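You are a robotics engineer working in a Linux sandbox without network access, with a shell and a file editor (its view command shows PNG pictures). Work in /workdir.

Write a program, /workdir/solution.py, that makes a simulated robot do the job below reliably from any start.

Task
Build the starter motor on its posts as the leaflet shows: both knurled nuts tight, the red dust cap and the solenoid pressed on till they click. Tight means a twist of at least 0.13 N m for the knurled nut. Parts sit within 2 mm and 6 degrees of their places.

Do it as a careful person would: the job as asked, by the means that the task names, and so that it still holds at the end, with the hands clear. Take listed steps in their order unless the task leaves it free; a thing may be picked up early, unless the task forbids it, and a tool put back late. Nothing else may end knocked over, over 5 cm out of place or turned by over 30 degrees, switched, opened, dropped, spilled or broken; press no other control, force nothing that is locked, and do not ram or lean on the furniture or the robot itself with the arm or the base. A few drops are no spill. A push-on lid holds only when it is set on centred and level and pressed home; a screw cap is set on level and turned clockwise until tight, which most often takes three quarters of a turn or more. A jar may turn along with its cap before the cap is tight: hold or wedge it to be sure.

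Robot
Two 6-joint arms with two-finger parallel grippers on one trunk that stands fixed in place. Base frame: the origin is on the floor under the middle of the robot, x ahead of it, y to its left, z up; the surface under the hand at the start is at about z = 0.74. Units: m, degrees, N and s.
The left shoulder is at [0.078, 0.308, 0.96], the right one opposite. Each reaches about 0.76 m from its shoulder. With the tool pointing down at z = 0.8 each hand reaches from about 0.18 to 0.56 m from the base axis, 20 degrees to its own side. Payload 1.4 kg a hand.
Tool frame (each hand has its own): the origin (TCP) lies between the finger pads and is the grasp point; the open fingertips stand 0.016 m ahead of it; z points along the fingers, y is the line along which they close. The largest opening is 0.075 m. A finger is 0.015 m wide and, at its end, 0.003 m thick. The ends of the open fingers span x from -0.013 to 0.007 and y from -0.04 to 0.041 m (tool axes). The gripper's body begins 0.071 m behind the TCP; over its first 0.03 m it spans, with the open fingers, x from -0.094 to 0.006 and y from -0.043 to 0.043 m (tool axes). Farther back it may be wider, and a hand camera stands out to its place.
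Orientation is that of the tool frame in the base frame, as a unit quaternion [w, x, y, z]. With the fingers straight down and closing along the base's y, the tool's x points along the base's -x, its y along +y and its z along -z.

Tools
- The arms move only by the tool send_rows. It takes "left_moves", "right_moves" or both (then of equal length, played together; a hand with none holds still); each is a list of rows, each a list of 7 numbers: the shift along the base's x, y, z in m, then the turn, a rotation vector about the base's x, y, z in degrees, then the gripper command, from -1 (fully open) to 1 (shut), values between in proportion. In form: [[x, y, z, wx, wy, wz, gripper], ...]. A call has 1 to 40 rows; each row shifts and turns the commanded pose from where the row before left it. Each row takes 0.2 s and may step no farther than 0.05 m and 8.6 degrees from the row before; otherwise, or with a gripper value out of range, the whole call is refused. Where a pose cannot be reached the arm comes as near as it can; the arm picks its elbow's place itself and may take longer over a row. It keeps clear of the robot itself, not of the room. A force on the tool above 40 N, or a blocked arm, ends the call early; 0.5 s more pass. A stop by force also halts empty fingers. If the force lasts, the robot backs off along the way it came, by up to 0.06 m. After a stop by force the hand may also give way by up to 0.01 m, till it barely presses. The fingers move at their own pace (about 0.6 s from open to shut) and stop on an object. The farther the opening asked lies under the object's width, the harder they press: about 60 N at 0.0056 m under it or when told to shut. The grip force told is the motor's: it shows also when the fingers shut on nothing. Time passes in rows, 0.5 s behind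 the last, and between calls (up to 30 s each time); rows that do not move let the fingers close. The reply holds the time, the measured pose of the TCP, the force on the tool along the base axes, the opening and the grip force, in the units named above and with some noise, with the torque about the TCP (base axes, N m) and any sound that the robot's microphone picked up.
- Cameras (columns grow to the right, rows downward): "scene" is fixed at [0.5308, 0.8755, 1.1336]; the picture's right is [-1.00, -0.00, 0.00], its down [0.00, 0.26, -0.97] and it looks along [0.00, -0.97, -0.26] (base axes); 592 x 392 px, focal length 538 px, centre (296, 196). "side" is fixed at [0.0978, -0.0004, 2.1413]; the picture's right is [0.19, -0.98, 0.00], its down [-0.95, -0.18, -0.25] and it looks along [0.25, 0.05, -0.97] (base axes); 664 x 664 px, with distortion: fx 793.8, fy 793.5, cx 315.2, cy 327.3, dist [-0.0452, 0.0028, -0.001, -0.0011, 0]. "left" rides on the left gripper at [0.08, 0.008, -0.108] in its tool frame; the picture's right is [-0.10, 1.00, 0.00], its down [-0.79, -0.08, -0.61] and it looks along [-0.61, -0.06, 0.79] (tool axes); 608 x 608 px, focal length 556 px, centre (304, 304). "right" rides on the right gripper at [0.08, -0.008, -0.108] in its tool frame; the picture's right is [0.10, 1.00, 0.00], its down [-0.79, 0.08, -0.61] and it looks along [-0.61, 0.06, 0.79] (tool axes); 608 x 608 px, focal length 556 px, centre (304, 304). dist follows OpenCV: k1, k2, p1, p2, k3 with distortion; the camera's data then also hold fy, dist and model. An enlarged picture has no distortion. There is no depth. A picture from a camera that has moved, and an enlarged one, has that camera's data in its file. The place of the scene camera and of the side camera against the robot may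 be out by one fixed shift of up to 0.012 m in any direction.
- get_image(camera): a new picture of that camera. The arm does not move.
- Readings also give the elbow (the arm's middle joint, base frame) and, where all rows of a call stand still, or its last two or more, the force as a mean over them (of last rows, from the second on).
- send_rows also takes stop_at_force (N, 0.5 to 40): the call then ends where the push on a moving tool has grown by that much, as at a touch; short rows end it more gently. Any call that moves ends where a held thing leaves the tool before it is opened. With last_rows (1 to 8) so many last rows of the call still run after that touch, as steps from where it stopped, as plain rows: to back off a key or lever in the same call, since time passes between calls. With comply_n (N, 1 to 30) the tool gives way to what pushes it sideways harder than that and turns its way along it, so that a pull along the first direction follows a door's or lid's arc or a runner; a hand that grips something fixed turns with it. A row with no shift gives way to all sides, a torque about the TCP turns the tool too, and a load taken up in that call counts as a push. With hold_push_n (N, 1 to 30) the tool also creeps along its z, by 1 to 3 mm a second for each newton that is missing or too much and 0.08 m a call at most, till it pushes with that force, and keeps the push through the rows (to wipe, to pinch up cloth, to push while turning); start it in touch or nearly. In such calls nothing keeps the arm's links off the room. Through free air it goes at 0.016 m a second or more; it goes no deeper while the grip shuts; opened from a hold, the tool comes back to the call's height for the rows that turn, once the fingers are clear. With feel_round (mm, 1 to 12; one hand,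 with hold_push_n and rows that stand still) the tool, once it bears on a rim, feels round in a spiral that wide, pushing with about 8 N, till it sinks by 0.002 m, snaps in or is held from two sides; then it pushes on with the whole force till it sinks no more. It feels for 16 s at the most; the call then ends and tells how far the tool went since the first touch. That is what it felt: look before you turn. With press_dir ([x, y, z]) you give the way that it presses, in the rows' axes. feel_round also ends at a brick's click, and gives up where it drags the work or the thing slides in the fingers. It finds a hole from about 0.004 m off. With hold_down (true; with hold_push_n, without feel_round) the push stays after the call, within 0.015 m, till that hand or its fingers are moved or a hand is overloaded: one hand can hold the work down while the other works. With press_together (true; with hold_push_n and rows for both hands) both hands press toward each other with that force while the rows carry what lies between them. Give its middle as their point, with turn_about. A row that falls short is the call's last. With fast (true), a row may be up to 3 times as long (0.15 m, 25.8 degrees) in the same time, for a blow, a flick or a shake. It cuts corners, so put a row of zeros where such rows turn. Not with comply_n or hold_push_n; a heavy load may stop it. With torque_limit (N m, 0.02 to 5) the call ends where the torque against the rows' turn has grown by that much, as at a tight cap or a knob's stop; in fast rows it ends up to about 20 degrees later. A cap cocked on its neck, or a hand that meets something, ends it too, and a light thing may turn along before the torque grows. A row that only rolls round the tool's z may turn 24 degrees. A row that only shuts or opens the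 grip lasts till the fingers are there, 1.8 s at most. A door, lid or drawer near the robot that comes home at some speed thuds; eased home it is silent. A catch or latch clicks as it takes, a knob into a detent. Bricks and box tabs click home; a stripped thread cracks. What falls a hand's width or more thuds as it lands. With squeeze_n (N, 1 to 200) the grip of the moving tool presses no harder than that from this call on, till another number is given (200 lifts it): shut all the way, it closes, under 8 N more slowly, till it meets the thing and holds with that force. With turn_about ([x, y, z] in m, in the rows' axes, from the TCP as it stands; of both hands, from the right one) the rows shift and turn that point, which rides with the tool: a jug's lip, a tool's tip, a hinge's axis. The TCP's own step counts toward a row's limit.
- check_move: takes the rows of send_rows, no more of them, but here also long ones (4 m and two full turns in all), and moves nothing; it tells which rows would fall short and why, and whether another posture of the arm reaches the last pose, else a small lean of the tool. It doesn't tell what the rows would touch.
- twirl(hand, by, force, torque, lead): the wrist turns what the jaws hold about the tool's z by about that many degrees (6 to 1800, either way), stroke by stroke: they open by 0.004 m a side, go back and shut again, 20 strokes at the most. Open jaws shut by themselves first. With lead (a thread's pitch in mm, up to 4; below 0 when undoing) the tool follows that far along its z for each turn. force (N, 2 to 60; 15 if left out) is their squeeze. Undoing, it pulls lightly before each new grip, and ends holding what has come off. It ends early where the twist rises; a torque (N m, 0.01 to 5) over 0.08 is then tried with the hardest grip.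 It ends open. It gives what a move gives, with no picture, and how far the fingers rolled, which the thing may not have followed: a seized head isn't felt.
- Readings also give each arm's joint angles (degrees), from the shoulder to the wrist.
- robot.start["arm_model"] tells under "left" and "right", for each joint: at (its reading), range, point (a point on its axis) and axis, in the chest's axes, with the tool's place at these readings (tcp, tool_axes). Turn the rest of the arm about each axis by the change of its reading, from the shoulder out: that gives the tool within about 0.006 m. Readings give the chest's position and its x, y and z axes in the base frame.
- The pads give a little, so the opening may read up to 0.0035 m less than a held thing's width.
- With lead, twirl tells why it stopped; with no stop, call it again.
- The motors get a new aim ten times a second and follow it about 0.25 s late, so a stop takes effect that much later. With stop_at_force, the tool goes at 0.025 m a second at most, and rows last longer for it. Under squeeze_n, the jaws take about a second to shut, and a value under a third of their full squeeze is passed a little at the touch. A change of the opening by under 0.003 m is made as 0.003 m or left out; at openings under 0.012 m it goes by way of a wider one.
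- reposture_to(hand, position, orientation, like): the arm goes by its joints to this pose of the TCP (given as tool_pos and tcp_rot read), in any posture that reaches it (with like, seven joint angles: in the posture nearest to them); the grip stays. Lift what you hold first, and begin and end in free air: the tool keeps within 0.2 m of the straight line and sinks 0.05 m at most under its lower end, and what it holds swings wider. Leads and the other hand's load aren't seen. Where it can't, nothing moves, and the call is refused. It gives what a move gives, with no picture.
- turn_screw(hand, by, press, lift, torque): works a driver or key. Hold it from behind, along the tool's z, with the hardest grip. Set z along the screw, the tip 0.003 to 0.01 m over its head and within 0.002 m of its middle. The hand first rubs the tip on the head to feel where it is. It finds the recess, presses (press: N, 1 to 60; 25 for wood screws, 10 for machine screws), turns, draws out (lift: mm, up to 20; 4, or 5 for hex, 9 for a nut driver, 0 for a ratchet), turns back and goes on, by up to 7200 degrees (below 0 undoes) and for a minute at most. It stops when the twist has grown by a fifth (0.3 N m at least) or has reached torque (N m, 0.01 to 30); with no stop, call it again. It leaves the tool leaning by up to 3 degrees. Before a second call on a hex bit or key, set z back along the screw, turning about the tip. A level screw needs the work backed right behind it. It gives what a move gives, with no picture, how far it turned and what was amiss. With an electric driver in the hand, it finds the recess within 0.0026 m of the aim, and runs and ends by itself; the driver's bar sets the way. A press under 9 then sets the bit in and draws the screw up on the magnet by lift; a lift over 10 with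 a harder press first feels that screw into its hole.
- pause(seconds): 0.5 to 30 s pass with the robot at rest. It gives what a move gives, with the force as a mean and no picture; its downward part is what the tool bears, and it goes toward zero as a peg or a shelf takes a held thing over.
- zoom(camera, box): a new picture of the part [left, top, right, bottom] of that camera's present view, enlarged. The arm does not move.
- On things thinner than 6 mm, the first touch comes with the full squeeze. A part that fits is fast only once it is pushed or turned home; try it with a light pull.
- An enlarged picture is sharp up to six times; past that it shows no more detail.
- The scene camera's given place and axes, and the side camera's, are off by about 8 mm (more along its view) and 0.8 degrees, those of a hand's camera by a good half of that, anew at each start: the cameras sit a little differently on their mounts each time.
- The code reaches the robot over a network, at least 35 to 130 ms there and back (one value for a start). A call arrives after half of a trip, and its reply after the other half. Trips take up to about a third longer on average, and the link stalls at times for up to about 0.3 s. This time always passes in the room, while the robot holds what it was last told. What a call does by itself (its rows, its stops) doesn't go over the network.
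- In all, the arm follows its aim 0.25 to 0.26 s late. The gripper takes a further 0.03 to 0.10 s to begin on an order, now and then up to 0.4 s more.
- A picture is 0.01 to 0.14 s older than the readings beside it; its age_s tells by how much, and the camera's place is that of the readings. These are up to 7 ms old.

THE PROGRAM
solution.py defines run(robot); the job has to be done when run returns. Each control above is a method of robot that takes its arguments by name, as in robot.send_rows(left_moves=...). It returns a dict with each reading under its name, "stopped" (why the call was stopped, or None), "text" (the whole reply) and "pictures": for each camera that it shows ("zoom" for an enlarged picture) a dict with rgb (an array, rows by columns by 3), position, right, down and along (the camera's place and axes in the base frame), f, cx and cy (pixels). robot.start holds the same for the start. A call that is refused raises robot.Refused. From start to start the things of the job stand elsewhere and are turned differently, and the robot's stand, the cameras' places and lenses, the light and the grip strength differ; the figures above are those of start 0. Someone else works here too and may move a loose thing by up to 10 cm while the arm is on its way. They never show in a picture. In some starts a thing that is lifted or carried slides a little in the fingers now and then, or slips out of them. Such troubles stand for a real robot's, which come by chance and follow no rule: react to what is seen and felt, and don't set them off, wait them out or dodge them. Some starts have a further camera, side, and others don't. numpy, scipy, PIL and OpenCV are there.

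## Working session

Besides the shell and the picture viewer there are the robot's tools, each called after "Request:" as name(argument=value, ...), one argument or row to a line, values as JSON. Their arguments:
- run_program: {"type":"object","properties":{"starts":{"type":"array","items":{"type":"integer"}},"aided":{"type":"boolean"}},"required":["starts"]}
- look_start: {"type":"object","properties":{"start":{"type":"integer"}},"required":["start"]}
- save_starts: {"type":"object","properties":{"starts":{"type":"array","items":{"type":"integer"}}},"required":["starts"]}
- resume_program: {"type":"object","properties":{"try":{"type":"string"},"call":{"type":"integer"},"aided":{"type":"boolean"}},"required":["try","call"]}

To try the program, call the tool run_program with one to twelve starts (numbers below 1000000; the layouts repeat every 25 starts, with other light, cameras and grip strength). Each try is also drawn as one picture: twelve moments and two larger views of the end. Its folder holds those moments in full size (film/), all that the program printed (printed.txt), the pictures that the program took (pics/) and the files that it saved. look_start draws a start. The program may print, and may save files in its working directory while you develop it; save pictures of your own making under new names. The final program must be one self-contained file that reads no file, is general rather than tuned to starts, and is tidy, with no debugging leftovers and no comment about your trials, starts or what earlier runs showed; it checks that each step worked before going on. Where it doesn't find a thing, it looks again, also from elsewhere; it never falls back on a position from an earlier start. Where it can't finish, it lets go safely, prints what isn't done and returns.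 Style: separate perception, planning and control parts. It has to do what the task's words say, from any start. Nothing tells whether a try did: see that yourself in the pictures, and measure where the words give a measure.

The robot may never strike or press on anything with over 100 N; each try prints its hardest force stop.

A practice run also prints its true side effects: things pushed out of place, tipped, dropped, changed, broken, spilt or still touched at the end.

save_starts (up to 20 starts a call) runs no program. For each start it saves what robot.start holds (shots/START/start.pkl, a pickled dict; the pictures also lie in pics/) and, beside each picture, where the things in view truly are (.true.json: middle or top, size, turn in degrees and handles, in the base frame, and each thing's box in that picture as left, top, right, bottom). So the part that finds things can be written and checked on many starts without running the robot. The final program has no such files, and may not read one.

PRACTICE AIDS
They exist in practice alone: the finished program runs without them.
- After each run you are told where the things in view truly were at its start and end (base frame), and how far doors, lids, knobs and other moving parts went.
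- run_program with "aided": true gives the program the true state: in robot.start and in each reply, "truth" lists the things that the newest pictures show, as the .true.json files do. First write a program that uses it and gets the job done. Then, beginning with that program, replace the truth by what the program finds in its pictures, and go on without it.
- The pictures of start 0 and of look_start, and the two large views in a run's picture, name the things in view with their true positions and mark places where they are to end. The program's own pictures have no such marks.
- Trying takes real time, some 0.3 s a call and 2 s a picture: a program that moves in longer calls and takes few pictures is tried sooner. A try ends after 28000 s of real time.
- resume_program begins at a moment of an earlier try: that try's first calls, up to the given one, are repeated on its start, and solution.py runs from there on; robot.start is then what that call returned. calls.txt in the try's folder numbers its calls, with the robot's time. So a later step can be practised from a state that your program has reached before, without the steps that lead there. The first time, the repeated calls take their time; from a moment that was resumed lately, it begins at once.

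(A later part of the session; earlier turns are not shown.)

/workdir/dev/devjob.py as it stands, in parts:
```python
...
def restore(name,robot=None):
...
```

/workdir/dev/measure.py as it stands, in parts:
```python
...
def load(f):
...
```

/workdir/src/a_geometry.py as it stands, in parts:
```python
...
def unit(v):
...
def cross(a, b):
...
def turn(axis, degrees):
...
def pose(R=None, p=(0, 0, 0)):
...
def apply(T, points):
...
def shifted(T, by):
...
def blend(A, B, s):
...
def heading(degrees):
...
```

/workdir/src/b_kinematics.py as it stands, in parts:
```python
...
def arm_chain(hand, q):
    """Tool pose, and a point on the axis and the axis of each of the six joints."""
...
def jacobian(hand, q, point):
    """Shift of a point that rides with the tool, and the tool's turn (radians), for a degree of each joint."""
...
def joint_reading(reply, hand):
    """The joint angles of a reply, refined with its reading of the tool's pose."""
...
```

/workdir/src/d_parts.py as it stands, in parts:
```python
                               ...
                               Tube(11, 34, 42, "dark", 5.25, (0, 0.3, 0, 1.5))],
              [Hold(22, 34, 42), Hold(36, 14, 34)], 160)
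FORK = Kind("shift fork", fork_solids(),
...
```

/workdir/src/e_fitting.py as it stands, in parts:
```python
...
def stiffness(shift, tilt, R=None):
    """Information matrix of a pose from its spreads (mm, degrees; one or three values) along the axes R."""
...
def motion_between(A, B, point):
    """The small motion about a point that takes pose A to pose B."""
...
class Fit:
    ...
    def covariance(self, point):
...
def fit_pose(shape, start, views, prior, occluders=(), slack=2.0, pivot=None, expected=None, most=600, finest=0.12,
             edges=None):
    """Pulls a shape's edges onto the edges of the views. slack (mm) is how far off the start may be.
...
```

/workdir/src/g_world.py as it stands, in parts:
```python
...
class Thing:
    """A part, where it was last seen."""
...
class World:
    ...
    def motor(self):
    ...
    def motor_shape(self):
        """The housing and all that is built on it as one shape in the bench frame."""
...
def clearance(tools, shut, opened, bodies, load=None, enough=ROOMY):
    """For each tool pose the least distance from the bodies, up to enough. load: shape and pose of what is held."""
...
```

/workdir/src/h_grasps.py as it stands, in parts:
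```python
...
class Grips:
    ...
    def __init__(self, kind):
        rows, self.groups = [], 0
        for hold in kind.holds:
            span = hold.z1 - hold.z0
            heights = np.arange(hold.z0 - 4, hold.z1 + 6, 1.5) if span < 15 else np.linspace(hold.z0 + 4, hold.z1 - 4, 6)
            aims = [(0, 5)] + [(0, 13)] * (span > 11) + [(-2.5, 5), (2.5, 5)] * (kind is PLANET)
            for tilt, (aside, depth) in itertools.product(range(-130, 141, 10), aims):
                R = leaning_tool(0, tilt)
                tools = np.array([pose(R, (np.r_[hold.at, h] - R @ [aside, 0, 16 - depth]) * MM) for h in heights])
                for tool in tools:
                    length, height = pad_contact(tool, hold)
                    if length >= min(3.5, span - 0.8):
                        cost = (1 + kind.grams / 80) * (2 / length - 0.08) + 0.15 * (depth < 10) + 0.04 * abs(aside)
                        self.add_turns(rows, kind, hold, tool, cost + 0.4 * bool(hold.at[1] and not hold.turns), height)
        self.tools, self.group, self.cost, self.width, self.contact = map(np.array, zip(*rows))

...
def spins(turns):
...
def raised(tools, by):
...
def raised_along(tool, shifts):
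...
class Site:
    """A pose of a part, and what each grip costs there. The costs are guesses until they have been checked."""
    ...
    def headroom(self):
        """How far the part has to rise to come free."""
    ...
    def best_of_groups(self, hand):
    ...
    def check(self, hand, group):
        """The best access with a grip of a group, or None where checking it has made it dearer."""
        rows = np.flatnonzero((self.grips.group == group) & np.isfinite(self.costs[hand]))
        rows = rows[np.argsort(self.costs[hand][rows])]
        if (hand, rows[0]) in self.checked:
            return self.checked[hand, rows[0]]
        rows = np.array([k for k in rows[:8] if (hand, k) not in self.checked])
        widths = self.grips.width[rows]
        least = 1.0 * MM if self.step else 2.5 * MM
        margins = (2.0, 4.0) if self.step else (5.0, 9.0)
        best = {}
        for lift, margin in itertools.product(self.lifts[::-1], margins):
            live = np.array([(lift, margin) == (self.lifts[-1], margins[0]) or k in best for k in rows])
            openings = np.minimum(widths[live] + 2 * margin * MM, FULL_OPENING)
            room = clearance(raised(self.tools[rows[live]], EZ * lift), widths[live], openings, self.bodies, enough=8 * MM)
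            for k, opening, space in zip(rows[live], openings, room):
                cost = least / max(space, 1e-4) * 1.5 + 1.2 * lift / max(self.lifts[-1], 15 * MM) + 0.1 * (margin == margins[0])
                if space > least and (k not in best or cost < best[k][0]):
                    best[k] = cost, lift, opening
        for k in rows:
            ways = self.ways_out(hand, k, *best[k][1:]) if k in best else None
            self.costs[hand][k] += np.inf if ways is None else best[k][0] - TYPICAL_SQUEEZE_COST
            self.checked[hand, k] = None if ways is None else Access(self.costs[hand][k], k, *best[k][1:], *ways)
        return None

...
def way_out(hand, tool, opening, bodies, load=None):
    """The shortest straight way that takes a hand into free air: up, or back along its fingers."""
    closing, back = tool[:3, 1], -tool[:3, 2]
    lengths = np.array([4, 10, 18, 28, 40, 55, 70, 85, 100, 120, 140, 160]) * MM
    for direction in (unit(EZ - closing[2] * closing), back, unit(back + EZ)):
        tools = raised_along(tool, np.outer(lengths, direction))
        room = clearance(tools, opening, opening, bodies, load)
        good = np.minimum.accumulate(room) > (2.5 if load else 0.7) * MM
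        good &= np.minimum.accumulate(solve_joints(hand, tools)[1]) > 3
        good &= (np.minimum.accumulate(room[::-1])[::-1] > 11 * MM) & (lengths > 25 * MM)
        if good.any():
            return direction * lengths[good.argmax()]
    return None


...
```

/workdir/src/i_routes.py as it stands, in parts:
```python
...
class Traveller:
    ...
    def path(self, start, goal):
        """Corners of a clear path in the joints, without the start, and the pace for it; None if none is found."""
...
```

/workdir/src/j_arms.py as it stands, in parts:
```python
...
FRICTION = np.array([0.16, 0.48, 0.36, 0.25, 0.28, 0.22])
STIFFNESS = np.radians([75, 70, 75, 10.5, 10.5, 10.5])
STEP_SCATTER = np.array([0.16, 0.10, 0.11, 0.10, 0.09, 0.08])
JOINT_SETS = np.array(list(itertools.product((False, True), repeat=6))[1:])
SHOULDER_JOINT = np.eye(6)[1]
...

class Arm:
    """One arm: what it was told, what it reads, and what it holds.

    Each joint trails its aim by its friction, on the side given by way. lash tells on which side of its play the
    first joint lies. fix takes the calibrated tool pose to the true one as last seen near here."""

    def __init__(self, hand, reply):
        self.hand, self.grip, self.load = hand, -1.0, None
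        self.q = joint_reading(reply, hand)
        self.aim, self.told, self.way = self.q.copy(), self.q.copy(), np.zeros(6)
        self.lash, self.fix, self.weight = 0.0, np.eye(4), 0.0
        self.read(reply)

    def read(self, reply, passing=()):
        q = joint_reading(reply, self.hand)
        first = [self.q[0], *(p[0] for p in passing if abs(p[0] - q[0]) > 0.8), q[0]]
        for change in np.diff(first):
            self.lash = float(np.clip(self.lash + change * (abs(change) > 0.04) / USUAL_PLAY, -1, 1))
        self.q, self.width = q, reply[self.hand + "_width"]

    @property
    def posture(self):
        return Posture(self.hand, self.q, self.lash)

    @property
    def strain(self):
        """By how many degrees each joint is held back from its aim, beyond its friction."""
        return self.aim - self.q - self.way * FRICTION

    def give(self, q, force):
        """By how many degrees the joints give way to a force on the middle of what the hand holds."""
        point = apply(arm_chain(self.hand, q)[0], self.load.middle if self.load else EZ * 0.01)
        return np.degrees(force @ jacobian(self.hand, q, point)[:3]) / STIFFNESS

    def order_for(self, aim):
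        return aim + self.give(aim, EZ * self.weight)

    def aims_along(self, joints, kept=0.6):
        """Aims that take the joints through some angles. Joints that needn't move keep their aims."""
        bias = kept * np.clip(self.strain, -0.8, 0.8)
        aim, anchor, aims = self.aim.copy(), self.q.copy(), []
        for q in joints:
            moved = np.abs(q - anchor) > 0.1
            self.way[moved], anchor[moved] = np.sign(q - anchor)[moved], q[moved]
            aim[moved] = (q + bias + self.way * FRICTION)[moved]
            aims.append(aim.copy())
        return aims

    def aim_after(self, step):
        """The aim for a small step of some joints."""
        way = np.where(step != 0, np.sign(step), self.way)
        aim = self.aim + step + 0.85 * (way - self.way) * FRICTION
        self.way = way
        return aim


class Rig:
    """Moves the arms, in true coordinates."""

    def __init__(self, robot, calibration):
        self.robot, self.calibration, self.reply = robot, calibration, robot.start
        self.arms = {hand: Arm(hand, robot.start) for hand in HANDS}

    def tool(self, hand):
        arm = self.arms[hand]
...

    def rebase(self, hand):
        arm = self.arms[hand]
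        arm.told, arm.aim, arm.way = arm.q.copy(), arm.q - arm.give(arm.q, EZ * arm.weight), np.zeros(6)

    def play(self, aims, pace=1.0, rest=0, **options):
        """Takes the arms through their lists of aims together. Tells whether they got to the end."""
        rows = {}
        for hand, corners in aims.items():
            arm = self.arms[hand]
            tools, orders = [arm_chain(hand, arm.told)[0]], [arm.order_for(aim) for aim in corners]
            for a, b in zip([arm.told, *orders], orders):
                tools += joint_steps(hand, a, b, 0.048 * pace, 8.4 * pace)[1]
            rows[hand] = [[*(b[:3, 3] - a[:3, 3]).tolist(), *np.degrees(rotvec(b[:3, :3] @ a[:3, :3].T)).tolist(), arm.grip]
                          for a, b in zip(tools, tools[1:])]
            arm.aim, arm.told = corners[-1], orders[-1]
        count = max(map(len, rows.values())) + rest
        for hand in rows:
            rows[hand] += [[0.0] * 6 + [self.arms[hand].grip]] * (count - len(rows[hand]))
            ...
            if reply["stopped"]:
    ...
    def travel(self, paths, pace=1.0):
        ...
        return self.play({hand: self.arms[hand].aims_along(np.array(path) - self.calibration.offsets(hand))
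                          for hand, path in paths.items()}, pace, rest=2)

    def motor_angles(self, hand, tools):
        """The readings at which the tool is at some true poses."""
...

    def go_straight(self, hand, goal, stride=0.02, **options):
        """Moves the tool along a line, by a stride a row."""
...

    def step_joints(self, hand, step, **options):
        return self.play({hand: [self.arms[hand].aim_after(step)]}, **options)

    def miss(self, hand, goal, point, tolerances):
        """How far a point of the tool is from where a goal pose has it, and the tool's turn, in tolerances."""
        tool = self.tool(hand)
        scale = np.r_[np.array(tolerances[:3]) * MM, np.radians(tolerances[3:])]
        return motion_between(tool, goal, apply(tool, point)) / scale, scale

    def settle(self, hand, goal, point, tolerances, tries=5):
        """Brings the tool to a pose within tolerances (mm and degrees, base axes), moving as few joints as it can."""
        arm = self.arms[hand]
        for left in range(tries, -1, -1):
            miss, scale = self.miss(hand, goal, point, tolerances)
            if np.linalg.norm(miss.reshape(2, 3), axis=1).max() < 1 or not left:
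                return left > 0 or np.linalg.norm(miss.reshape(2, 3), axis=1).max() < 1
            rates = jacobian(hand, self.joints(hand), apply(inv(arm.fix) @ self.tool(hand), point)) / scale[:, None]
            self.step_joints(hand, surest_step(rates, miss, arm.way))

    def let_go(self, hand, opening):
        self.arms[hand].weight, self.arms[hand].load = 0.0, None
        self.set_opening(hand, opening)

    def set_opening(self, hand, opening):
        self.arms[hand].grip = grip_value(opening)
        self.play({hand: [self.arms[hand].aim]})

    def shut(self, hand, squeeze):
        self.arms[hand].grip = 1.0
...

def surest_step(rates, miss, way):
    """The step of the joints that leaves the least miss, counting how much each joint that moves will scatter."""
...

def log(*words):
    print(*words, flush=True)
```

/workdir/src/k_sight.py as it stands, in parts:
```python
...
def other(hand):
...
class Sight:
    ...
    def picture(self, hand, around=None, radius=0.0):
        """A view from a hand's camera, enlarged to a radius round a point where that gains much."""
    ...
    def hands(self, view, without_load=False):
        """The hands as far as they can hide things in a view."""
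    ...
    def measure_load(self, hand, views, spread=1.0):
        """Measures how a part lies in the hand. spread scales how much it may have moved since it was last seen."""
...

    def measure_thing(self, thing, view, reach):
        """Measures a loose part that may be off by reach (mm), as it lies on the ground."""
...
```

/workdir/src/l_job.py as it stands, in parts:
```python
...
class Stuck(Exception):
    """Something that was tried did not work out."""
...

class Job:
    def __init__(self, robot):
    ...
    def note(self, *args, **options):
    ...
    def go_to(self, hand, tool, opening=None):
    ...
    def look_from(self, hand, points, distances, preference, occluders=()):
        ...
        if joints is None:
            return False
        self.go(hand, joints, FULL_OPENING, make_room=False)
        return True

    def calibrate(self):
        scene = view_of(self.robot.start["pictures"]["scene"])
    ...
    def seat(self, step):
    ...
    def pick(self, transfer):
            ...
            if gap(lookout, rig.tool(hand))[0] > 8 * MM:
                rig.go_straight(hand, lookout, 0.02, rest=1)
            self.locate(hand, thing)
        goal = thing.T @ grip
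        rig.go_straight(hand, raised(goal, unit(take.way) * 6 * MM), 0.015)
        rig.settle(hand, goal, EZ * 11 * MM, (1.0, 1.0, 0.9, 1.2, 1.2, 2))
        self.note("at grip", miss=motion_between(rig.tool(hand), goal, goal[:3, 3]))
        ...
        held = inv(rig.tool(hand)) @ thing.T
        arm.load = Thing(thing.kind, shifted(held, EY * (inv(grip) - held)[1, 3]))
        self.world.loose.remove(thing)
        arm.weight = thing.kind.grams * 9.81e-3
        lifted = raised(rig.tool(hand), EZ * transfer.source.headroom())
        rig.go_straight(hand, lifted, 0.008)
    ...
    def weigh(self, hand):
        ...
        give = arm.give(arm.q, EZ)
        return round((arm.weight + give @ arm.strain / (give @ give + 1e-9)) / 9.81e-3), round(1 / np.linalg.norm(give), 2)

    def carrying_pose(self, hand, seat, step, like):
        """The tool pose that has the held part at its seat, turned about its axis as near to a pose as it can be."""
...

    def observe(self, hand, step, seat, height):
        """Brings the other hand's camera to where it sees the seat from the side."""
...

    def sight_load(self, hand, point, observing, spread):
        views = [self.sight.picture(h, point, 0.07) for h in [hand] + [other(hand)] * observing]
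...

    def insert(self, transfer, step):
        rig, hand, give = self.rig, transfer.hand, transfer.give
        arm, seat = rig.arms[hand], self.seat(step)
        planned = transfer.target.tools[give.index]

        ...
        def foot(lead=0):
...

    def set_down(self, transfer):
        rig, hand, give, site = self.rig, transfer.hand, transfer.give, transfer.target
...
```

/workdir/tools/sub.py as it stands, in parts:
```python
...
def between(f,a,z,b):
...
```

View /workdir/scratch/m.jpg

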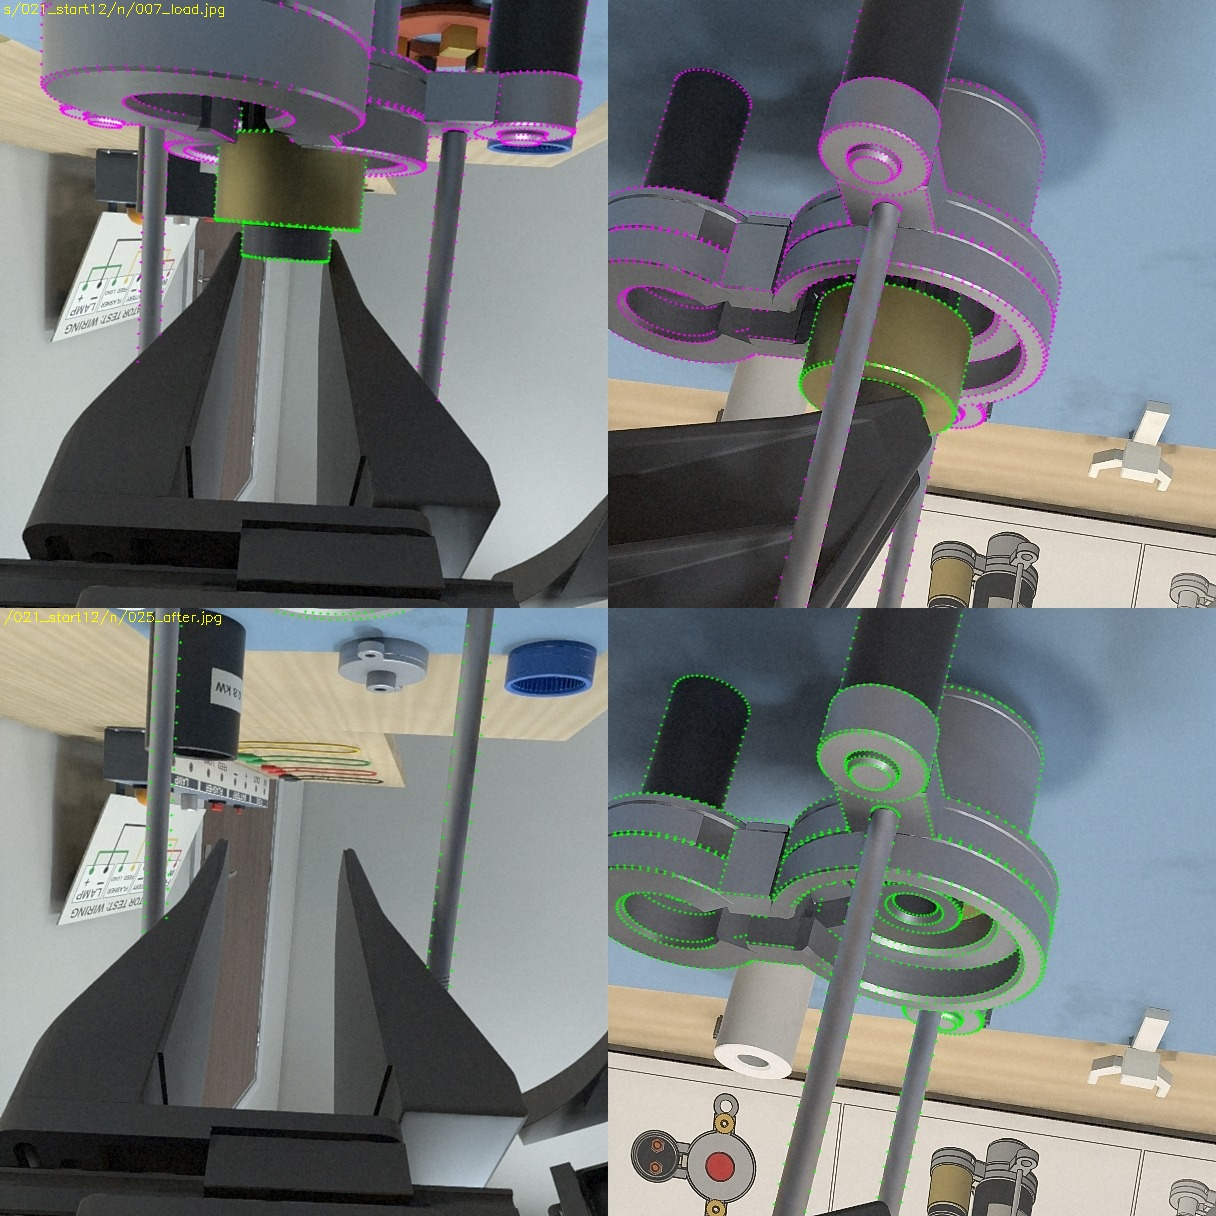

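```bash
cd /workdir; cat > scratch/steps.py <<'E'
import sys,os; sys.path.insert(0,'/workdir/dev'); os.chdir('/workdir/scratch')
from devjob import *
L=pickle.load(open('/workdir/runs/'+sys.argv[1]+'/log.pkl','rb')); h=sys.argv[2]; a,b=int(sys.argv[3]),int(sys.argv[4]); last=None
for e in L:
    if e['call']!='send_rows': continue
    q=joint_reading(e['reply'],h); aim,way=e['aims'][h]
    if last is not None and a<=e['n']<=b and h+'_moves' in e['kw']: print(e['n'],len(e['kw'][h+'_moves']),'daim',aim-last[0],'dq',q-last[1],'lag',aim-q)
    last=aim,q
E
python scratch/steps.py 021_start12 right 18 66
```

```text
18 4 daim [ 0.04  8.5   1.11 -8.98  0.61 -0.16] dq [ 0.42  6.51  1.21 -8.49  0.59 -0.22] lag [-0.06  0.93  0.15 -0.83 -0.14 -0.36]
19 1 daim [ 0.    1.47  0.   -1.45  0.53  0.5 ] dq [-0.06  1.7  -0.02 -1.31  0.12  0.37] lag [ 0.    0.71  0.18 -0.97  0.27 -0.23]
20 1 daim [ 0.    0.    0.   -0.66  0.26  0.  ] dq [-0.02 -0.02  0.02 -0.33  0.1  -0.07] lag [ 0.02  0.73  0.15 -1.31  0.43 -0.16]
21 1 daim [ 0.    0.    0.   -0.33  0.   -0.56] dq [-0.04  0.14 -0.03 -0.78  0.08 -0.44] lag [ 0.06  0.59  0.18 -0.86  0.35 -0.28]
22 1 daim [0.   0.   0.   0.   0.   0.98] dq [ 0.14 -0.09  0.05 -0.19  0.32  0.46] lag [-0.08  0.68  0.13 -0.67  0.03  0.24]
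23 1 daim [0.   0.   0.   0.89 0.   0.  ] dq [ 0.02  0.04 -0.01  0.11 -0.1   0.17] lag [-0.1   0.64  0.14  0.11  0.13  0.07]
24 1 daim [0. 0. 0. 0. 0. 0.] dq [-0.08  0.03 -0.12 -0.72 -0.07  0.09] lag [-0.02  0.61  0.25  0.83  0.2  -0.02]
25 2 daim [ 0.   -2.37  0.    1.03  0.    0.  ] dq [ 0.03 -0.86  0.4   1.22  0.06  0.01] lag [-0.05 -0.9  -0.14  0.64  0.14 -0.03]
26 5 daim [ 0.   -6.93 -2.03  7.69  0.    0.  ] dq [-0.11 -6.7  -2.02  8.48 -0.12 -0.08] lag [ 0.06 -1.13 -0.15 -0.15  0.25  0.05]
27 40 daim [  5.66 -24.38  37.36  -5.25 -32.3  -21.05] dq [  5.22 -36.87  29.1   10.99 -30.82 -19.92] lag [  0.5   11.36   8.12 -16.4   -1.22  -1.08]
28 7 daim [0. 0. 0. 0. 0. 0.] dq [  0.35  10.47   8.33 -15.89  -0.86  -0.58] lag [ 0.15  0.89 -0.21 -0.51 -0.37 -0.49]
29 3 daim [ 0.    4.57  1.22 -5.54  0.   -0.01] dq [ 0.14  4.49  0.86 -4.81  0.07 -0.2 ] lag [ 0.02  0.97  0.14 -1.24 -0.44 -0.3 ]
31 1 daim [-0.36  0.8   0.44 -1.31 -0.08  0.  ] dq [-0.22  1.04  0.03 -0.89 -0.09 -0.14] lag [-0.16  0.73  0.56 -1.66 -0.43 -0.16]
34 1 daim [ 0.    0.98  0.   -1.83 -0.99  0.  ] dq [-0.06  0.75  0.09 -1.8  -1.01  0.01] lag [-0.1   0.96  0.46 -1.69 -0.4  -0.18]
35 1 daim [ 0.    0.31  0.   -0.41  0.    0.77] dq [ 0.07  0.48  0.46 -1.34 -0.26  0.41] lag [-0.18  0.79  0.01 -0.76 -0.15  0.18]
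36 1 daim [ 0.    0.    0.    0.    0.   -1.39] dq [ 0.11 -0.01  0.01  0.13  0.23 -0.87] lag [-0.28  0.8  -0.   -0.9  -0.38 -0.34]
37 1 daim [ 0.    0.    0.    0.    0.   -0.47] dq [-0.11  0.13 -0.02 -0.32 -0.03 -0.02] lag [-0.17  0.67  0.01 -0.58 -0.35 -0.78]
38 1 daim [0.  0.  0.  0.  0.  0.8] dq [-0.01 -0.02  0.02 -0.   -0.05 -0.01] lag [-0.16  0.69 -0.   -0.57 -0.3   0.02]
39 1 daim [0.   0.   0.   0.   0.   0.36] dq [ 0.04 -0.01  0.01  0.    0.04  0.12] lag [-0.2   0.7  -0.01 -0.57 -0.34  0.27]
42 1 daim [0.   0.   0.   0.   0.   0.56] dq [ 0.05 -0.04  0.04  0.01 -0.01  0.67] lag [-0.25  0.73 -0.05 -0.59 -0.33  0.16]
43 1 daim [ 0.    0.    0.    0.    0.   -0.82] dq [-0.17  0.04 -0.02  0.01  0.   -0.06] lag [-0.08  0.69 -0.04 -0.6  -0.33 -0.61]
44 1 daim [ 0.   -1.04  0.    0.    0.    1.12] dq [ 0.07 -0.05 -0.03 -0.01  0.02  0.09] lag [-0.15 -0.3  -0.01 -0.59 -0.35  0.43]
45 1 daim [0.   0.   0.   0.   0.   0.21] dq [ 0.07 -0.01  0.03 -0.   -0.02  0.66] lag [-0.22 -0.3  -0.04 -0.59 -0.33 -0.02]
46 1 daim [ 0.   -0.2   0.    0.    1.01  0.49] dq [ 0.04 -0.01 -0.09  0.11  0.32  0.52] lag [-0.26 -0.48  0.05 -0.7   0.35 -0.05]
47 1 daim [ 0.   -0.16  0.    0.    0.44  0.35] dq [-0.06 -0.02  0.04 -0.13  0.69  0.39] lag [-0.2  -0.62  0.01 -0.57  0.11 -0.1 ]
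50 1 daim [ 0.   -0.29  0.    0.    0.    0.8 ] dq [-0.05  0.   -0.04  0.03 -0.03  0.  ] lag [-0.15 -0.92  0.06 -0.6   0.14  0.7 ]
51 1 daim [ 0.   -0.2   0.    0.   -0.93  0.  ] dq [ 0.07 -0.2  -0.02  0.09 -0.25  0.8 ] lag [-0.22 -0.91  0.08 -0.7  -0.54 -0.1 ]
52 1 daim [ 0.    0.    0.    0.    0.   -1.14] dq [-0.09 -0.09  0.03 -0.01 -0.24 -0.68] lag [-0.12 -0.82  0.05 -0.69 -0.3  -0.55]
53 1 daim [ 0.    0.    0.    0.    0.   -0.11] dq [0. 0. 0. 0. 0. 0.] lag [-0.12 -0.82  0.05 -0.69 -0.3  -0.66]
54 1 daim [ 0.    0.    0.    0.    0.   -0.11] dq [-0.04 -0.03 -0.02 -0.01 -0.06 -0.59] lag [-0.09 -0.79  0.07 -0.68 -0.24 -0.18]
55 1 daim [0.   0.   0.   0.   0.   1.03] dq [ 0.13  0.03 -0.03 -0.11  0.07  0.88] lag [-0.21 -0.81  0.11 -0.57 -0.31 -0.03]
58 1 daim [ 0.    0.    0.    0.74  0.   -1.04] dq [-0.1  -0.02  0.08  0.32 -0.02 -0.81] lag [-0.11 -0.79  0.03 -0.15 -0.29 -0.26]
59 1 daim [ 0.    0.    0.    0.   -0.54 -0.79] dq [ 0.   -0.04 -0.03  0.09 -0.47 -0.68] lag [-0.11 -0.75  0.06 -0.25 -0.37 -0.37]
60 1 daim [ 0.    0.    0.    0.    0.   -0.02] dq [ 0.    0.01  0.04 -0.08 -0.    0.01] lag [-0.12 -0.76  0.02 -0.17 -0.36 -0.39]
61 1 daim [ 0.    0.    0.    0.    0.   -0.06] dq [-0.   -0.01  0.    0.   -0.    0.  ] lag [-0.12 -0.75  0.02 -0.17 -0.36 -0.46]
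62 1 daim [ 0.    0.    0.    0.    0.   -0.06] dq [0. 0. 0. 0. 0. 0.] lag [-0.12 -0.75  0.02 -0.17 -0.36 -0.51]
63 1 daim [ 0.    0.    0.    0.    0.   -0.06] dq [0. 0. 0. 0. 0. 0.] lag [-0.12 -0.75  0.02 -0.17 -0.36 -0.57]
64 1 daim [0.   1.57 0.   0.   0.   0.  ] dq [-0.01  0.13 -0.02  0.    0.01 -0.51] lag [-0.11  0.7   0.04 -0.18 -0.37 -0.06]
65 1 daim [0.   0.64 0.   0.   0.   0.  ] dq [-0.02  0.54  0.09 -0.22 -0.04 -0.01] lag [-0.09  0.8  -0.05  0.04 -0.33 -0.05]
66 2 daim [ 1.06  0.72 -1.25  0.85  2.65  0.67] dq [ 0.81  0.81 -0.72  0.99  2.04  0.6 ] lag [ 0.16  0.71 -0.58 -0.1   0.28  0.02]
```

```bash
cd /workdir; python - <<'E'
import sys; sys.path.insert(0,'tools'); from sub import *
between('j','class Arm:','class Rig:','''class Arm:
    """One arm: what it was told, what it reads, and what it holds.

    Each joint trails its aim by a bias and by its friction, on the side given by way. The orders sent lie beyond
    the aims by what the joints give under a force: the load's weight, less any push. lash tells on which side of its
    play the first joint lies. fix takes the calibrated tool pose to the true one as last seen near here."""

    def __init__(self, hand, reply):
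        self.hand, self.grip, self.load = hand, -1.0, None
        self.q = joint_reading(reply, hand)
        self.aim, self.told, self.way = self.q.copy(), self.q.copy(), np.zeros(6)
        self.bias, self.friction = np.zeros(6), FRICTION.copy()
        self.lash, self.fix, self.push = 0.0, np.eye(4), 0.0
        self.read(reply)

    def read(self, reply, passing=()):
        q = joint_reading(reply, self.hand)
        first = [self.q[0], *(p[0] for p in passing if abs(p[0] - q[0]) > 0.8), q[0]]
        for change in np.diff(first):
            self.lash = float(np.clip(self.lash + change * (abs(change) > 0.04) / USUAL_PLAY, -1, 1))
        self.q, self.width = q, reply[self.hand + "_width"]

    def hold(self, load):
        self.load, self.push, self.bias = load, 0.0, np.zeros(6)

    @property
    def weight(self):
        return self.load.kind.grams * 9.81e-3 if self.load else 0.0

    @property
    def posture(self):
        return Posture(self.hand, self.q, self.lash)

    @property
    def strain(self):
        """By how many degrees each joint is held back from its aim, beyond what is usual."""
        return self.aim - self.q - self.bias - self.way * self.friction

    def learn_trail(self, before):
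        """Learns from how the joints have come to rest after a move through free air."""
        surprise = np.clip(self.strain, -0.8, 0.8) * (np.abs(self.q - before) > 0.15)
        self.bias = np.clip(self.bias + 0.3 * surprise, -1.5, 1.5)
        self.friction = np.clip(self.friction + 0.17 * surprise * self.way, 0.5 * FRICTION, 2.2 * FRICTION)

    def give(self, q, force):
        """By how many degrees the joints give way to a force on the middle of what the hand holds."""
        point = apply(arm_chain(self.hand, q)[0], self.load.middle if self.load else EZ * 0.012)
        return np.degrees(force @ jacobian(self.hand, q, point)[:3]) / STIFFNESS

    def order_for(self, aim):
        return aim + self.give(aim, EZ * (self.weight - self.push))

    def aims_along(self, joints):
        """Aims that take the joints through some angles. Joints that needn't move keep their aims."""
        aim, anchor, aims = self.aim.copy(), self.q.copy(), []
        for q in joints:
            moved = np.abs(q - anchor) > 0.1
            self.way[moved], anchor[moved] = np.sign(q - anchor)[moved], q[moved]
            aim[moved] = (q + self.bias + self.way * self.friction)[moved]
            aims.append(aim.copy())
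        return aims

    def aim_after(self, step):
        """The aim for a small step of some joints. A joint that goes on the same way is always urged further."""
        way = np.sign(step)
        change = self.q + step + self.bias + way * self.friction - self.aim
        change = way * np.maximum(way * change, np.maximum(0.6 * np.abs(step), 0.12))
        self.way = np.where(step != 0, way, self.way)
        return self.aim + change


''')
between('j','    def rebase(self','    def play(','''    def rebase(self, hand):
        arm = self.arms[hand]
        arm.told, arm.way, arm.push = arm.q.copy(), np.zeros(6), 0.0
        arm.aim = arm.q - arm.give(arm.q, EZ * arm.weight)

''')
between('j','    def play(','        rows = {}','''    def play(self, aims, pace=1.0, rest=0, free=False, **options):
        """Takes the arms through their lists of aims together. Tells whether they got to the end.

        rest is the number of still rows after the move; free says that nothing is touched at its end."""
        before = {hand: self.arms[hand].q for hand in aims}
''')
sub('j','''                return False
        return True
''','''                return False
        for hand in aims if free else ():
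            self.arms[hand].learn_trail(before[hand])
        return True
''')
sub('j','pace, rest=2)','pace, rest=2, free=True)')
between('j','    def go_straight(','    def step_joints','''    def follow(self, hand, tools, **options):
        return self.play({hand: self.arms[hand].aims_along(self.motor_angles(hand, tools))}, **options)

    def go_straight(self, hand, goal, stride=0.02, **options):
        """Moves the tool along a line, by a stride a row."""
        start = self.tool(hand)
        distance, angle = gap(start, goal)
        shares = np.linspace(0, 1, int(max(distance / stride, angle / 6)) + 2)[1:]
        return self.follow(hand, [blend(start, goal, s) for s in shares], **options)

''')
between('j','    def miss(self','    def set_opening','''    def miss(self, hand, goal, point, tolerances):
        """How far a point of the tool is from where a goal pose has it, and the tool's turn, in tolerances."""
        tool = self.tool(hand)
        return motion_between(tool, goal, apply(tool, point)) / in_metres(tolerances)

    def is_within(self, hand, goal, point, tolerances):
        x, y, z, *turns = self.miss(hand, goal, point, tolerances)
        return max(math.hypot(x, y), abs(z), np.linalg.norm(turns)) < 1

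    def settle(self, hand, goal, point, tolerances, tries=5):
        """Brings the tool to a pose within tolerances (mm and degrees, base axes), moving as few joints as it can."""
        for _ in range(tries):
            if self.is_within(hand, goal, point, tolerances):
                return True
            arm = self.arms[hand]
            rates = jacobian(hand, self.joints(hand), apply(self.calibration.tool(arm.posture), point))
            step = surest_step(rates / in_metres(tolerances)[:, None], self.miss(hand, goal, point, tolerances), arm.way)
            self.step_joints(hand, step, rest=1 + int(np.abs(step).max() > 0.6), free=True)
        return self.is_within(hand, goal, point, tolerances)

    def let_go(self, hand, opening):
        self.arms[hand].hold(None)
        self.set_opening(hand, opening)

''')
between('j','def surest_step','def log(','''def in_metres(tolerances):
    return np.r_[np.array(tolerances[:3]) * MM, np.radians(tolerances[3:])]


def surest_step(rates, miss, way):
    """The step of the joints that is likeliest to end near the goal, given how each joint that moves will scatter."""
    options = []
    for joints in JOINT_SETS:
        used, step = rates[:, joints], np.zeros(6)
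        step[joints] = np.linalg.solve(used.T @ used + 0.3 * np.eye(joints.sum()), used.T @ miss)
        scatter = rates * joints * (STEP_SCATTER + 0.04 * (step * way <= 0) + 0.04 * np.abs(step))
        spread, left = scatter @ scatter.T + 0.25 * np.eye(6), miss - rates @ step
        if np.abs(step[joints]).min() > 0.06 or joints.all():
            options.append((left @ np.linalg.solve(spread, left) + np.linalg.slogdet(spread)[1], step))
    return min(options, key=lambda option: option[0])[1]


''')
sub('l','''        arm.load = Thing(thing.kind, shifted(held, EY * (inv(grip) - held)[1, 3]))''','''        arm.hold(Thing(thing.kind, shifted(held, EY * (inv(grip) - held)[1, 3])))''')
sub('l','''        arm.weight = thing.kind.grams * 9.81e-3
''','')
sub('l',"give @ arm.strain /","give @ (arm.strain + arm.bias) /")
sub('l','''rig.go_straight(hand, lookout, 0.02, rest=1)''','''rig.go_straight(hand, lookout, 0.02, rest=1, free=True)''')
sub('l','''        rig.go_straight(hand, raised(goal, unit(take.way) * 6 * MM), 0.015)
        rig.settle(hand, goal, EZ * 11 * MM, (1.0, 1.0, 0.9, 1.2, 1.2, 2))''','''        rig.go_straight(hand, raised(goal, unit(take.way) * 4 * MM), 0.015, rest=2, free=True)
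        rig.settle(hand, goal, EZ * 11 * MM, (1.3, 1.3, 1.0, 2, 2, 3))''')
sub('d','''Hold(36, 14, 34)], 160)''','''Hold(36, 14, 34)], 180)''')
between('l','    def sight_load(','    def set_down','''    def insert(self, transfer, step):
        Insertion(self, transfer, step).run()

''')
s=open('src/l_job.py').read()
s=s.replace('class Job:','''class Insertion:
    """Takes a held part down onto its seat, watched by both hands' cameras. Heights are in mm above the board."""

    def __init__(self, job, transfer, step):
        self.job, self.rig, self.sight, self.world = job, job.rig, job.sight, job.world
        self.step, self.hand, self.give = step, transfer.hand, transfer.give
        self.arm, self.seat = self.rig.arms[self.hand], transfer.target.T
        self.planned = transfer.target.tools[self.give.index]
        self.last = step.seat[2] + self.give.lift / MM
        self.watchers, self.spread = [self.hand], 1.0

    def tool_at(self, height):
        """The tool pose that has the part's foot at a height, turned about its axis as near as it can be to the plan."""
        load = self.arm.load
        tools = self.seat @ spins(np.arange(0, 360, load.kind.period or 2)) @ inv(load.T)
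        tool = tools[np.einsum("nij,ij->n", tools[:, :3, :3], self.planned[:3, :3]).argmax()]
        return raised(tool, EZ * (height - self.step.seat[2]) * MM)

    def offset(self, lead=0):
        """Where a point on the part's axis is: its miss across, and the height of the foot."""
        point = apply(inv(self.seat) @ self.rig.tool(self.hand) @ self.arm.load.T, EZ * lead * MM) / MM
        return point + EZ * (self.step.seat[2] - lead)

    @property
    def height(self):
        return self.offset()[2]

    def point(self, height):
        return self.seat[:3, 3] + EZ * (height - self.step.seat[2]) * MM

    def views(self, height):
        views = [self.sight.picture(hand, self.point(height), 0.07) for hand in self.watchers]
        for view in views:
            self.sight.anchor(view)
        return views

    def look(self, height):
        """Measures the part against the motor."""
        views, load = self.views(height), self.arm.load
        fit = self.sight.measure_load(self.hand, views, self.spread)
        tool = self.rig.tool(self.hand)
        self.job.note("load", views, [(load.kind.shape, fit.seen_at), (self.world.motor_shape(), [self.world.bench] * 2)], fit=fit,
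                      anchors=np.array([v.anchor_fit.score for v in views]), moved=motion_between(tool @ load.T, fit.T, fit.T[:3, 3]),
                      sd=np.sqrt(fit.covariance(fit.T[:3, 3]).diagonal()))
        if fit.score > 0.35:
            load.T, self.spread = inv(tool) @ fit.T, 0.5

    def align(self, gate):
        """Brings the part to just above a tight spot, so placed that the shoulder alone will swing it in."""
        height, lead, play = gate
        rig, hand, dropped = self.rig, self.hand, self.last > height + 1
        above = self.last if dropped else height + 3
        if self.height > above + 10:
            rig.go_straight(hand, self.tool_at(above + 5), 0.008, rest=2, free=True)
        across = max((0.45 if dropped else 0.55) * play, 0.35)
        tolerances = across, across, 1.0 if dropped else 1.6, 2.0, 2.0, 1.5 if self.step.kind.period else 10
        for attempt in range(4 if dropped else 3):
            self.look(height + lead)
            sink = jacobian(hand, rig.joints(hand), self.point(height + lead))[:3, 1]
            goal = raised(self.tool_at(above), sink / sink[2] * [1, 1, 0] * (above - height) * MM * (not dropped))
            point = apply(self.arm.load.T, EZ * lead * MM)
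            self.job.note("miss", miss=rig.miss(hand, goal, point, tolerances) * in_metres(tolerances), foot=self.offset(lead))
            if rig.is_within(hand, goal, point, np.multiply(tolerances, 1.25 + 0.15 * attempt)):
                break
            done = rig.settle(hand, goal, point, tolerances, 7 if dropped else 5)
            self.job.note("settled", done=done, foot=self.offset(lead))

    def swing_down(self, depth):
        """Lowers the part with the shoulder alone, until it is at a depth or bears on something."""
        rig, arm = self.rig, self.arm
        for _ in range(5):
            sink = jacobian(self.hand, rig.joints(self.hand), self.point(self.height))[2, 1]
            if self.height < depth + 1 or (arm.way[1] > 0 and arm.strain[1] > 0.7):
                break
            rig.step_joints(self.hand, SHOULDER_JOINT * min(self.height - depth, 6) * MM / -sink, rest=1)
            self.job.note("swing", foot=self.offset(), strain=arm.strain)
        return self.height < depth + 1.5

    def wiggle(self, push, radius):
        """Bears down lightly and circles about the seat's axis."""
        self.arm.push, centre = push, self.tool_at(self.height)
        circle = [raised(centre, heading(a) * radius * MM * min(a / 270, 1, (900 - a) / 180)) for a in range(45, 901, 45)]
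        self.rig.follow(self.hand, circle, rest=1)
        self.arm.push = 0.0
        self.job.note("wiggle", foot=self.offset(), strain=self.arm.strain)

    def enter(self, gate):
        height, _, play = gate
        depth = max(height - 3.5, self.last)
        for attempt in range(4):
            self.align(gate)
            if self.last > height + 1 or self.swing_down(depth):
                return
            self.wiggle(1.5 + attempt, 2 + 0.7 * attempt)
            if self.height < depth + 1.5:
                return
            self.rig.go_straight(self.hand, self.tool_at(height + 4), 0.004, rest=1)
            self.spread = 1.0
        raise Stuck("the part does not go in")

    def lower(self, depth):
        """Lets the part down where it is guided."""
        for push in (0, 0, 1.5, 3):
            if self.height < depth + 1.2:
                break
            before = self.height
            self.rig.go_straight(self.hand, self.tool_at(depth - 0.5), 0.005, rest=1)
            self.job.note("down", foot=self.offset(), strain=self.arm.strain)
            if push and self.height > max(before - 2, depth + 1.2):
                self.wiggle(push, 1.5)

    def run(self):
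        job, rig, hand, step = self.job, self.rig, self.hand, self.step
        first = step.gates[0][0]
        job.go_to(hand, raised(self.tool_at(first + 12), self.give.carry))
        job.note("above", grams=job.weigh(hand))
        rig.go_straight(hand, self.tool_at(first + 12), 0.012, rest=2, free=True)
        if job.observe(hand, step, self.seat, first):
            self.watchers.append(other(hand))
        for gate in step.gates:
            if self.height > gate[0] - 1 and self.last < gate[0] + 4:
                self.enter(gate)
        if self.last < step.gates[-1][0] - 2:
            self.lower(self.last)
        self.look(self.height + step.kind.height / MM / 2)
        rig.let_go(hand, self.give.opening)
        rig.go_straight(hand, raised(rig.tool(hand), self.give.way), 0.012)
        views = self.views(step.seat[2] + step.kind.height / MM)
        fit = self.sight.measure_seated(step.kind, self.seat, views)
        job.note("after", views, [(step.kind.shape, fit.seen_at), (self.world.motor_shape(), [self.world.bench] * 2)], fit=fit,
                 moved=motion_between(self.seat, fit.T, self.seat[:3, 3]))
        self.world.built.append(Thing(step.kind, inv(self.world.bench) @ self.seat))


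class Job:''')
i=s.index('    def carrying_pose'); j=s.index('    def observe'); s=s[:i]+s[j:]
s=s.replace('''        arm.hold(Thing(thing.kind, shifted(held, EY * (inv(grip) - held)[1, 3])))''','''        held = shifted(held, EY * (inv(grip) - held)[1, 3])
        if thing.kind.flips and transfer.target.step and (transfer.target.tools[transfer.give.index] @ held)[2, 2] < 0:
            held = held @ pose(turn(EX, 180), EZ * thing.kind.height)
        arm.hold(Thing(thing.kind, held))''')
open('src/l_job.py','w').write(s)
sub('k','''    def measure_thing(self''','''    def measure_seated(self, kind, seat, views):
        """Measures a part that should be on its seat but may have stuck above it."""
        occluders = self.hands(views[0]) + self.world.motor()
        fits = [fit_pose(kind.shape, shifted(seat, EZ * up * MM), views, stiffness((1, 1, 2), (2.5, 2.5, 6)), occluders, 1.5)
                for up in (0, 3, 6, 10)]
        return max(fits, key=lambda fit: fit.score - 8 * abs(fit.T[2, 3] - seat[2, 3]))

    def measure_thing(self''')
E
cat > scratch/d2.py <<'E'
import sys,os; sys.path.insert(0,'/workdir/dev'); os.chdir('/workdir/scratch')
from devjob import *
import h_grasps
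job=restore('/workdir/runs/%s/s%s.pkl'%(sys.argv[1],sys.argv[2])); step=STEPS[int(sys.argv[2])]; w=job.world
th=next(t for t in w.loose if t.kind is step.kind)
for name,site in(('here',Site(w,th,th.T)),('there',Site(w,th,job.seat(step),step))):
    for h in HANDS:
        n0=np.isfinite(site.costs[h]).sum(); t=time.time(); ok=[]
        for g in range(site.grips.groups):
            while np.isfinite(site.best_of_groups(h)[g]):
                a=site.check(h,g)
                if a: ok.append((round(a.cost,1),g,round(a.lift*1e3),round(math.degrees(math.acos(-site.tools[a.index][2,2]))))); break
        print(name,h,n0,len(ok),round(time.time()-t,1),[tuple(map(float,o)) for o in sorted(ok)[:8]])
E
python scratch/d2.py 021_start12 1
```

```text
here left 44 44 0.8 [(0.6, 1036.0, 0.0, 40.0), (0.6, 1048.0, 0.0, 50.0), (0.6, 1049.0, 0.0, 50.0), (0.6, 1061.0, 0.0, 50.0), (0.6, 1062.0, 0.0, 50.0), (0.7, 996.0, 0.0, 30.0), (0.7, 997.0, 0.0, 30.0), (0.7, 1010.0, 0.0, 30.0)]
here right 0 0 0.0 []
there left 252 0 7.0 []
there right 208 0 5.7 []
```

```bash
cd /workdir; cat > scratch/d3.py <<'E'
import sys,os; sys.path.insert(0,'/workdir/dev'); os.chdir('/workdir/scratch')
from devjob import *
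from collections import Counter
job=restore('/workdir/runs/%s/s%s.pkl'%(sys.argv[1],sys.argv[2])); step=STEPS[int(sys.argv[2])]; w=job.world
th=next(t for t in w.loose if t.kind is step.kind); site=Site(w,th,job.seat(step),step)
for h in HANDS:
    rows=np.flatnonzero(np.isfinite(site.costs[h])); wd=site.grips.width[rows]; lift=site.lifts[-1]
    room=clearance(raised(site.tools[rows],EZ*lift),wd,wd+4*MM,site.bodies,enough=8*MM); print(h,np.sort(room)[::-1][:12]*1e3)
    for k in rows[np.argsort(-room)[:6]]:
        T=site.tools[k]; width=site.grips.width[k]
        rising = raised_along(T, np.outer(np.linspace(lift, site.headroom(), 6)[1:], EZ))
        print(k,T[:3,2],T[:3,1],width,way_out(h,raised(T,EZ*lift),width+4*MM,site.bodies+[(th.kind.shape,site.T)]),clearance(rising,width,width,site.bodies)*1e3,way_out(h,rising[-1],width,site.bodies,(th.kind.shape,inv(site.grips.tools[k]))))
E
python scratch/d3.py 021_start12 1
```

```text
left [ 1.8   0.94  0.32  0.3  -0.08 -0.56 -0.76 -0.84 -0.92 -1.06 -1.18 -1.2 ]
644 [ 0.  0. -1.] [1.   0.01 0.  ] 0.012199999999999999 [0.   0.   0.03] [ 5.34  8.88 12.42 14.   14.  ] None
671 [ 0.   -0.17 -0.98] [1.   0.01 0.  ] 0.012199999999999999 [0.   0.   0.04] [4.52 5.17 5.78 6.4  7.01] None
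816 [ 0.01 -0.94 -0.34] [1.   0.01 0.  ] 0.012199999999999999 [0.   0.   0.04] [4.07 7.51 8.91 9.41 9.91] [0.   0.   0.12]
643 [ 0.  0. -1.] [1.   0.01 0.  ] 0.012199999999999999 [0.   0.   0.03] [ 3.84  7.38 10.92 14.   14.  ] None
799 [ 0.01 -0.87 -0.5 ] [1.   0.01 0.  ] 0.012199999999999999 [0.   0.   0.06] [3.46 5.73 6.   6.28 6.55] [0.   0.   0.12]
670 [ 0.   -0.17 -0.98] [1.   0.01 0.  ] 0.012199999999999999 [0.   0.   0.04] [2.98 4.91 5.52 6.14 6.75] None
right [ 0.95  0.07  0.02 -0.2  -0.34 -0.38 -0.76 -0.81 -0.84 -0.92 -1.06 -1.23]
1049 [-0.01  0.77 -0.64] [-1.   -0.01  0.  ] 0.012199999999999999 [0.   0.   0.03] [ 4.49  8.03 11.57 14.   14.  ] [0.   0.   0.12]
997 [-0.01  0.5  -0.87] [-1.   -0.01  0.  ] 0.012199999999999999 [0.   0.   0.03] [ 3.61  7.18  8.13  9.4  10.71] [0.   0.   0.12]
1098 [-0.01  0.94 -0.34] [-1.   -0.01  0.  ] 0.012199999999999999 [0.   0.   0.04] [ 3.56  7.1  10.64 11.31 10.46] [0.   0.   0.12]
1023 [-0.01  0.64 -0.77] [-1.   -0.01  0.  ] 0.012199999999999999 [0.   0.   0.03] [ 3.16  6.68 10.18 13.71 14.  ] [0.   0.   0.12]
1048 [-0.01  0.77 -0.64] [-1.   -0.01  0.  ] 0.012199999999999999 [0.   0.   0.03] [ 2.99  6.53 10.07 13.61 14.  ] [0.   0.   0.12]
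1074 [-0.01  0.87 -0.5 ] [-1.   -0.01  0.  ] 0.012199999999999999 [0.   0.   0.03] [ 3.16  6.72 10.25 13.79 14.  ] [0.   0.   0.12]
```

```bash
cd /workdir; python - <<'E'
import sys; sys.path.insert(0,'tools'); from sub import *
sub('h','if length >= min(3.5, span - 0.8):','if length >= min(3.5 if kind.grams > 12 else 2.5, span - 0.8):')
sub('h','least = 1.0 * MM if self.step','least = 0.7 * MM if self.step')
sub('h','''for direction in (unit(EZ - closing[2] * closing), back, unit(back + EZ)):''','''aside = unit(cross(closing, EZ))
    for direction in [unit(EZ - closing[2] * closing), back, unit(back + EZ)] + [unit(EZ + k * aside) for k in (1, -1)]:''')
sub('h','''up, or back along its fingers."""''','''up, back along its fingers, or aslant."""''')
E
python scratch/d2.py 021_start12 1
```

```text
here left 48 48 0.8 [(0.6, 1133.0, 0.0, 40.0), (0.6, 1146.0, 0.0, 40.0), (0.6, 1147.0, 0.0, 40.0), (0.6, 1159.0, 0.0, 50.0), (0.6, 1160.0, 0.0, 50.0), (0.6, 1172.0, 0.0, 50.0), (0.6, 1173.0, 0.0, 50.0), (0.7, 1103.0, 0.0, 30.0)]
here right 0 0 0.0 []
there left 274 6 7.9 [(1.1, 727.0, 8.0, 0.0), (1.2, 755.0, 8.0, 10.0), (1.4, 726.0, 8.0, 0.0), (1.9, 754.0, 8.0, 10.0), (1.9, 889.0, 8.0, 60.0), (2.0, 908.0, 8.0, 70.0)]
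there right 228 5 6.6 [(1.5, 1105.0, 8.0, 30.0), (1.7, 1133.0, 8.0, 40.0), (2.0, 1160.0, 8.0, 50.0), (2.0, 1186.0, 8.0, 60.0), (2.0, 1212.0, 8.0, 70.0)]
```

Request:
run_program(
  starts=[12],
  aided=true,
)

```text
start 12: the program ran to its end; ended at 338 s after 229 calls; force stops 0; side effects: none; picture: runs/022_start12/film.png
truly, at the start (base frame, m): pinion drive middle [0.624, 0.023, 0.761], turned -26.0 degrees; shift fork middle [0.6, 0.102, 0.76], turned 170.0 degrees; ring gear middle [0.332, 0.312, 0.762], turned 48.0 degrees; planet carrier middle [0.458, -0.085, 0.785], turned -14.0 degrees; planet gear middle [0.65, -0.07, 0.744], turned -172.0 degrees; planet gear middle [0.577, 0.041, 0.756], turned 63.0 degrees; planet gear middle [0.276, -0.086, 0.744], turned 23.0 degrees; gear cover plate middle [0.637, 0.171, 0.746], turned -16.0 degrees; starter armature middle [0.29, 0.138, 0.791], turned 11.0 degrees; field frame middle [0.552, 0.268, 0.792], turned -90.0 degrees; brush plate middle [0.395, 0.151, 0.759], turned -155.0 degrees; end bracket middle [0.438, 0.314, 0.764], turned -174.0 degrees; solenoid plunger middle [0.304, -0.274, 0.762], turned -178.0 degrees; return spring middle [0.563, -0.14, 0.763], turned -96.0 degrees; knurled nut middle [0.508, -0.102, 0.758], turned -40.0 degrees; knurled nut middle [0.276, -0.179, 0.746], turned 28.0 degrees
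truly, at the end (base frame, m): pinion drive middle [0.428, 0.055, 0.785], turned 14.0 degrees; shift fork middle [0.428, 0.027, 0.807], turned -90.0 degrees; ring gear middle [0.428, 0.055, 0.817], turned 29.0 degrees; planet carrier middle [0.428, 0.055, 0.79], turned 1.0 degrees; planet gear middle [0.65, -0.07, 0.744], turned -172.0 degrees; planet gear middle [0.578, 0.041, 0.756], turned 63.0 degrees; planet gear middle [0.276, -0.086, 0.744], turned 23.0 degrees; gear cover plate middle [0.637, 0.171, 0.746], turned -16.0 degrees; starter armature middle [0.29, 0.138, 0.791], turned 11.0 degrees; field frame middle [0.553, 0.268, 0.792], turned -90.0 degrees; brush plate middle [0.396, 0.151, 0.759], turned -155.0 degrees; end bracket middle [0.439, 0.314, 0.764], turned -174.0 degrees; solenoid plunger middle [0.304, -0.274, 0.762], turned -178.0 degrees; return spring middle [0.564, -0.14, 0.763], turned -96.0 degrees; knurled nut middle [0.509, -0.102, 0.758], turned -40.0 degrees; knurled nut middle [0.276, -0.179, 0.746], turned 28.0 degrees
```

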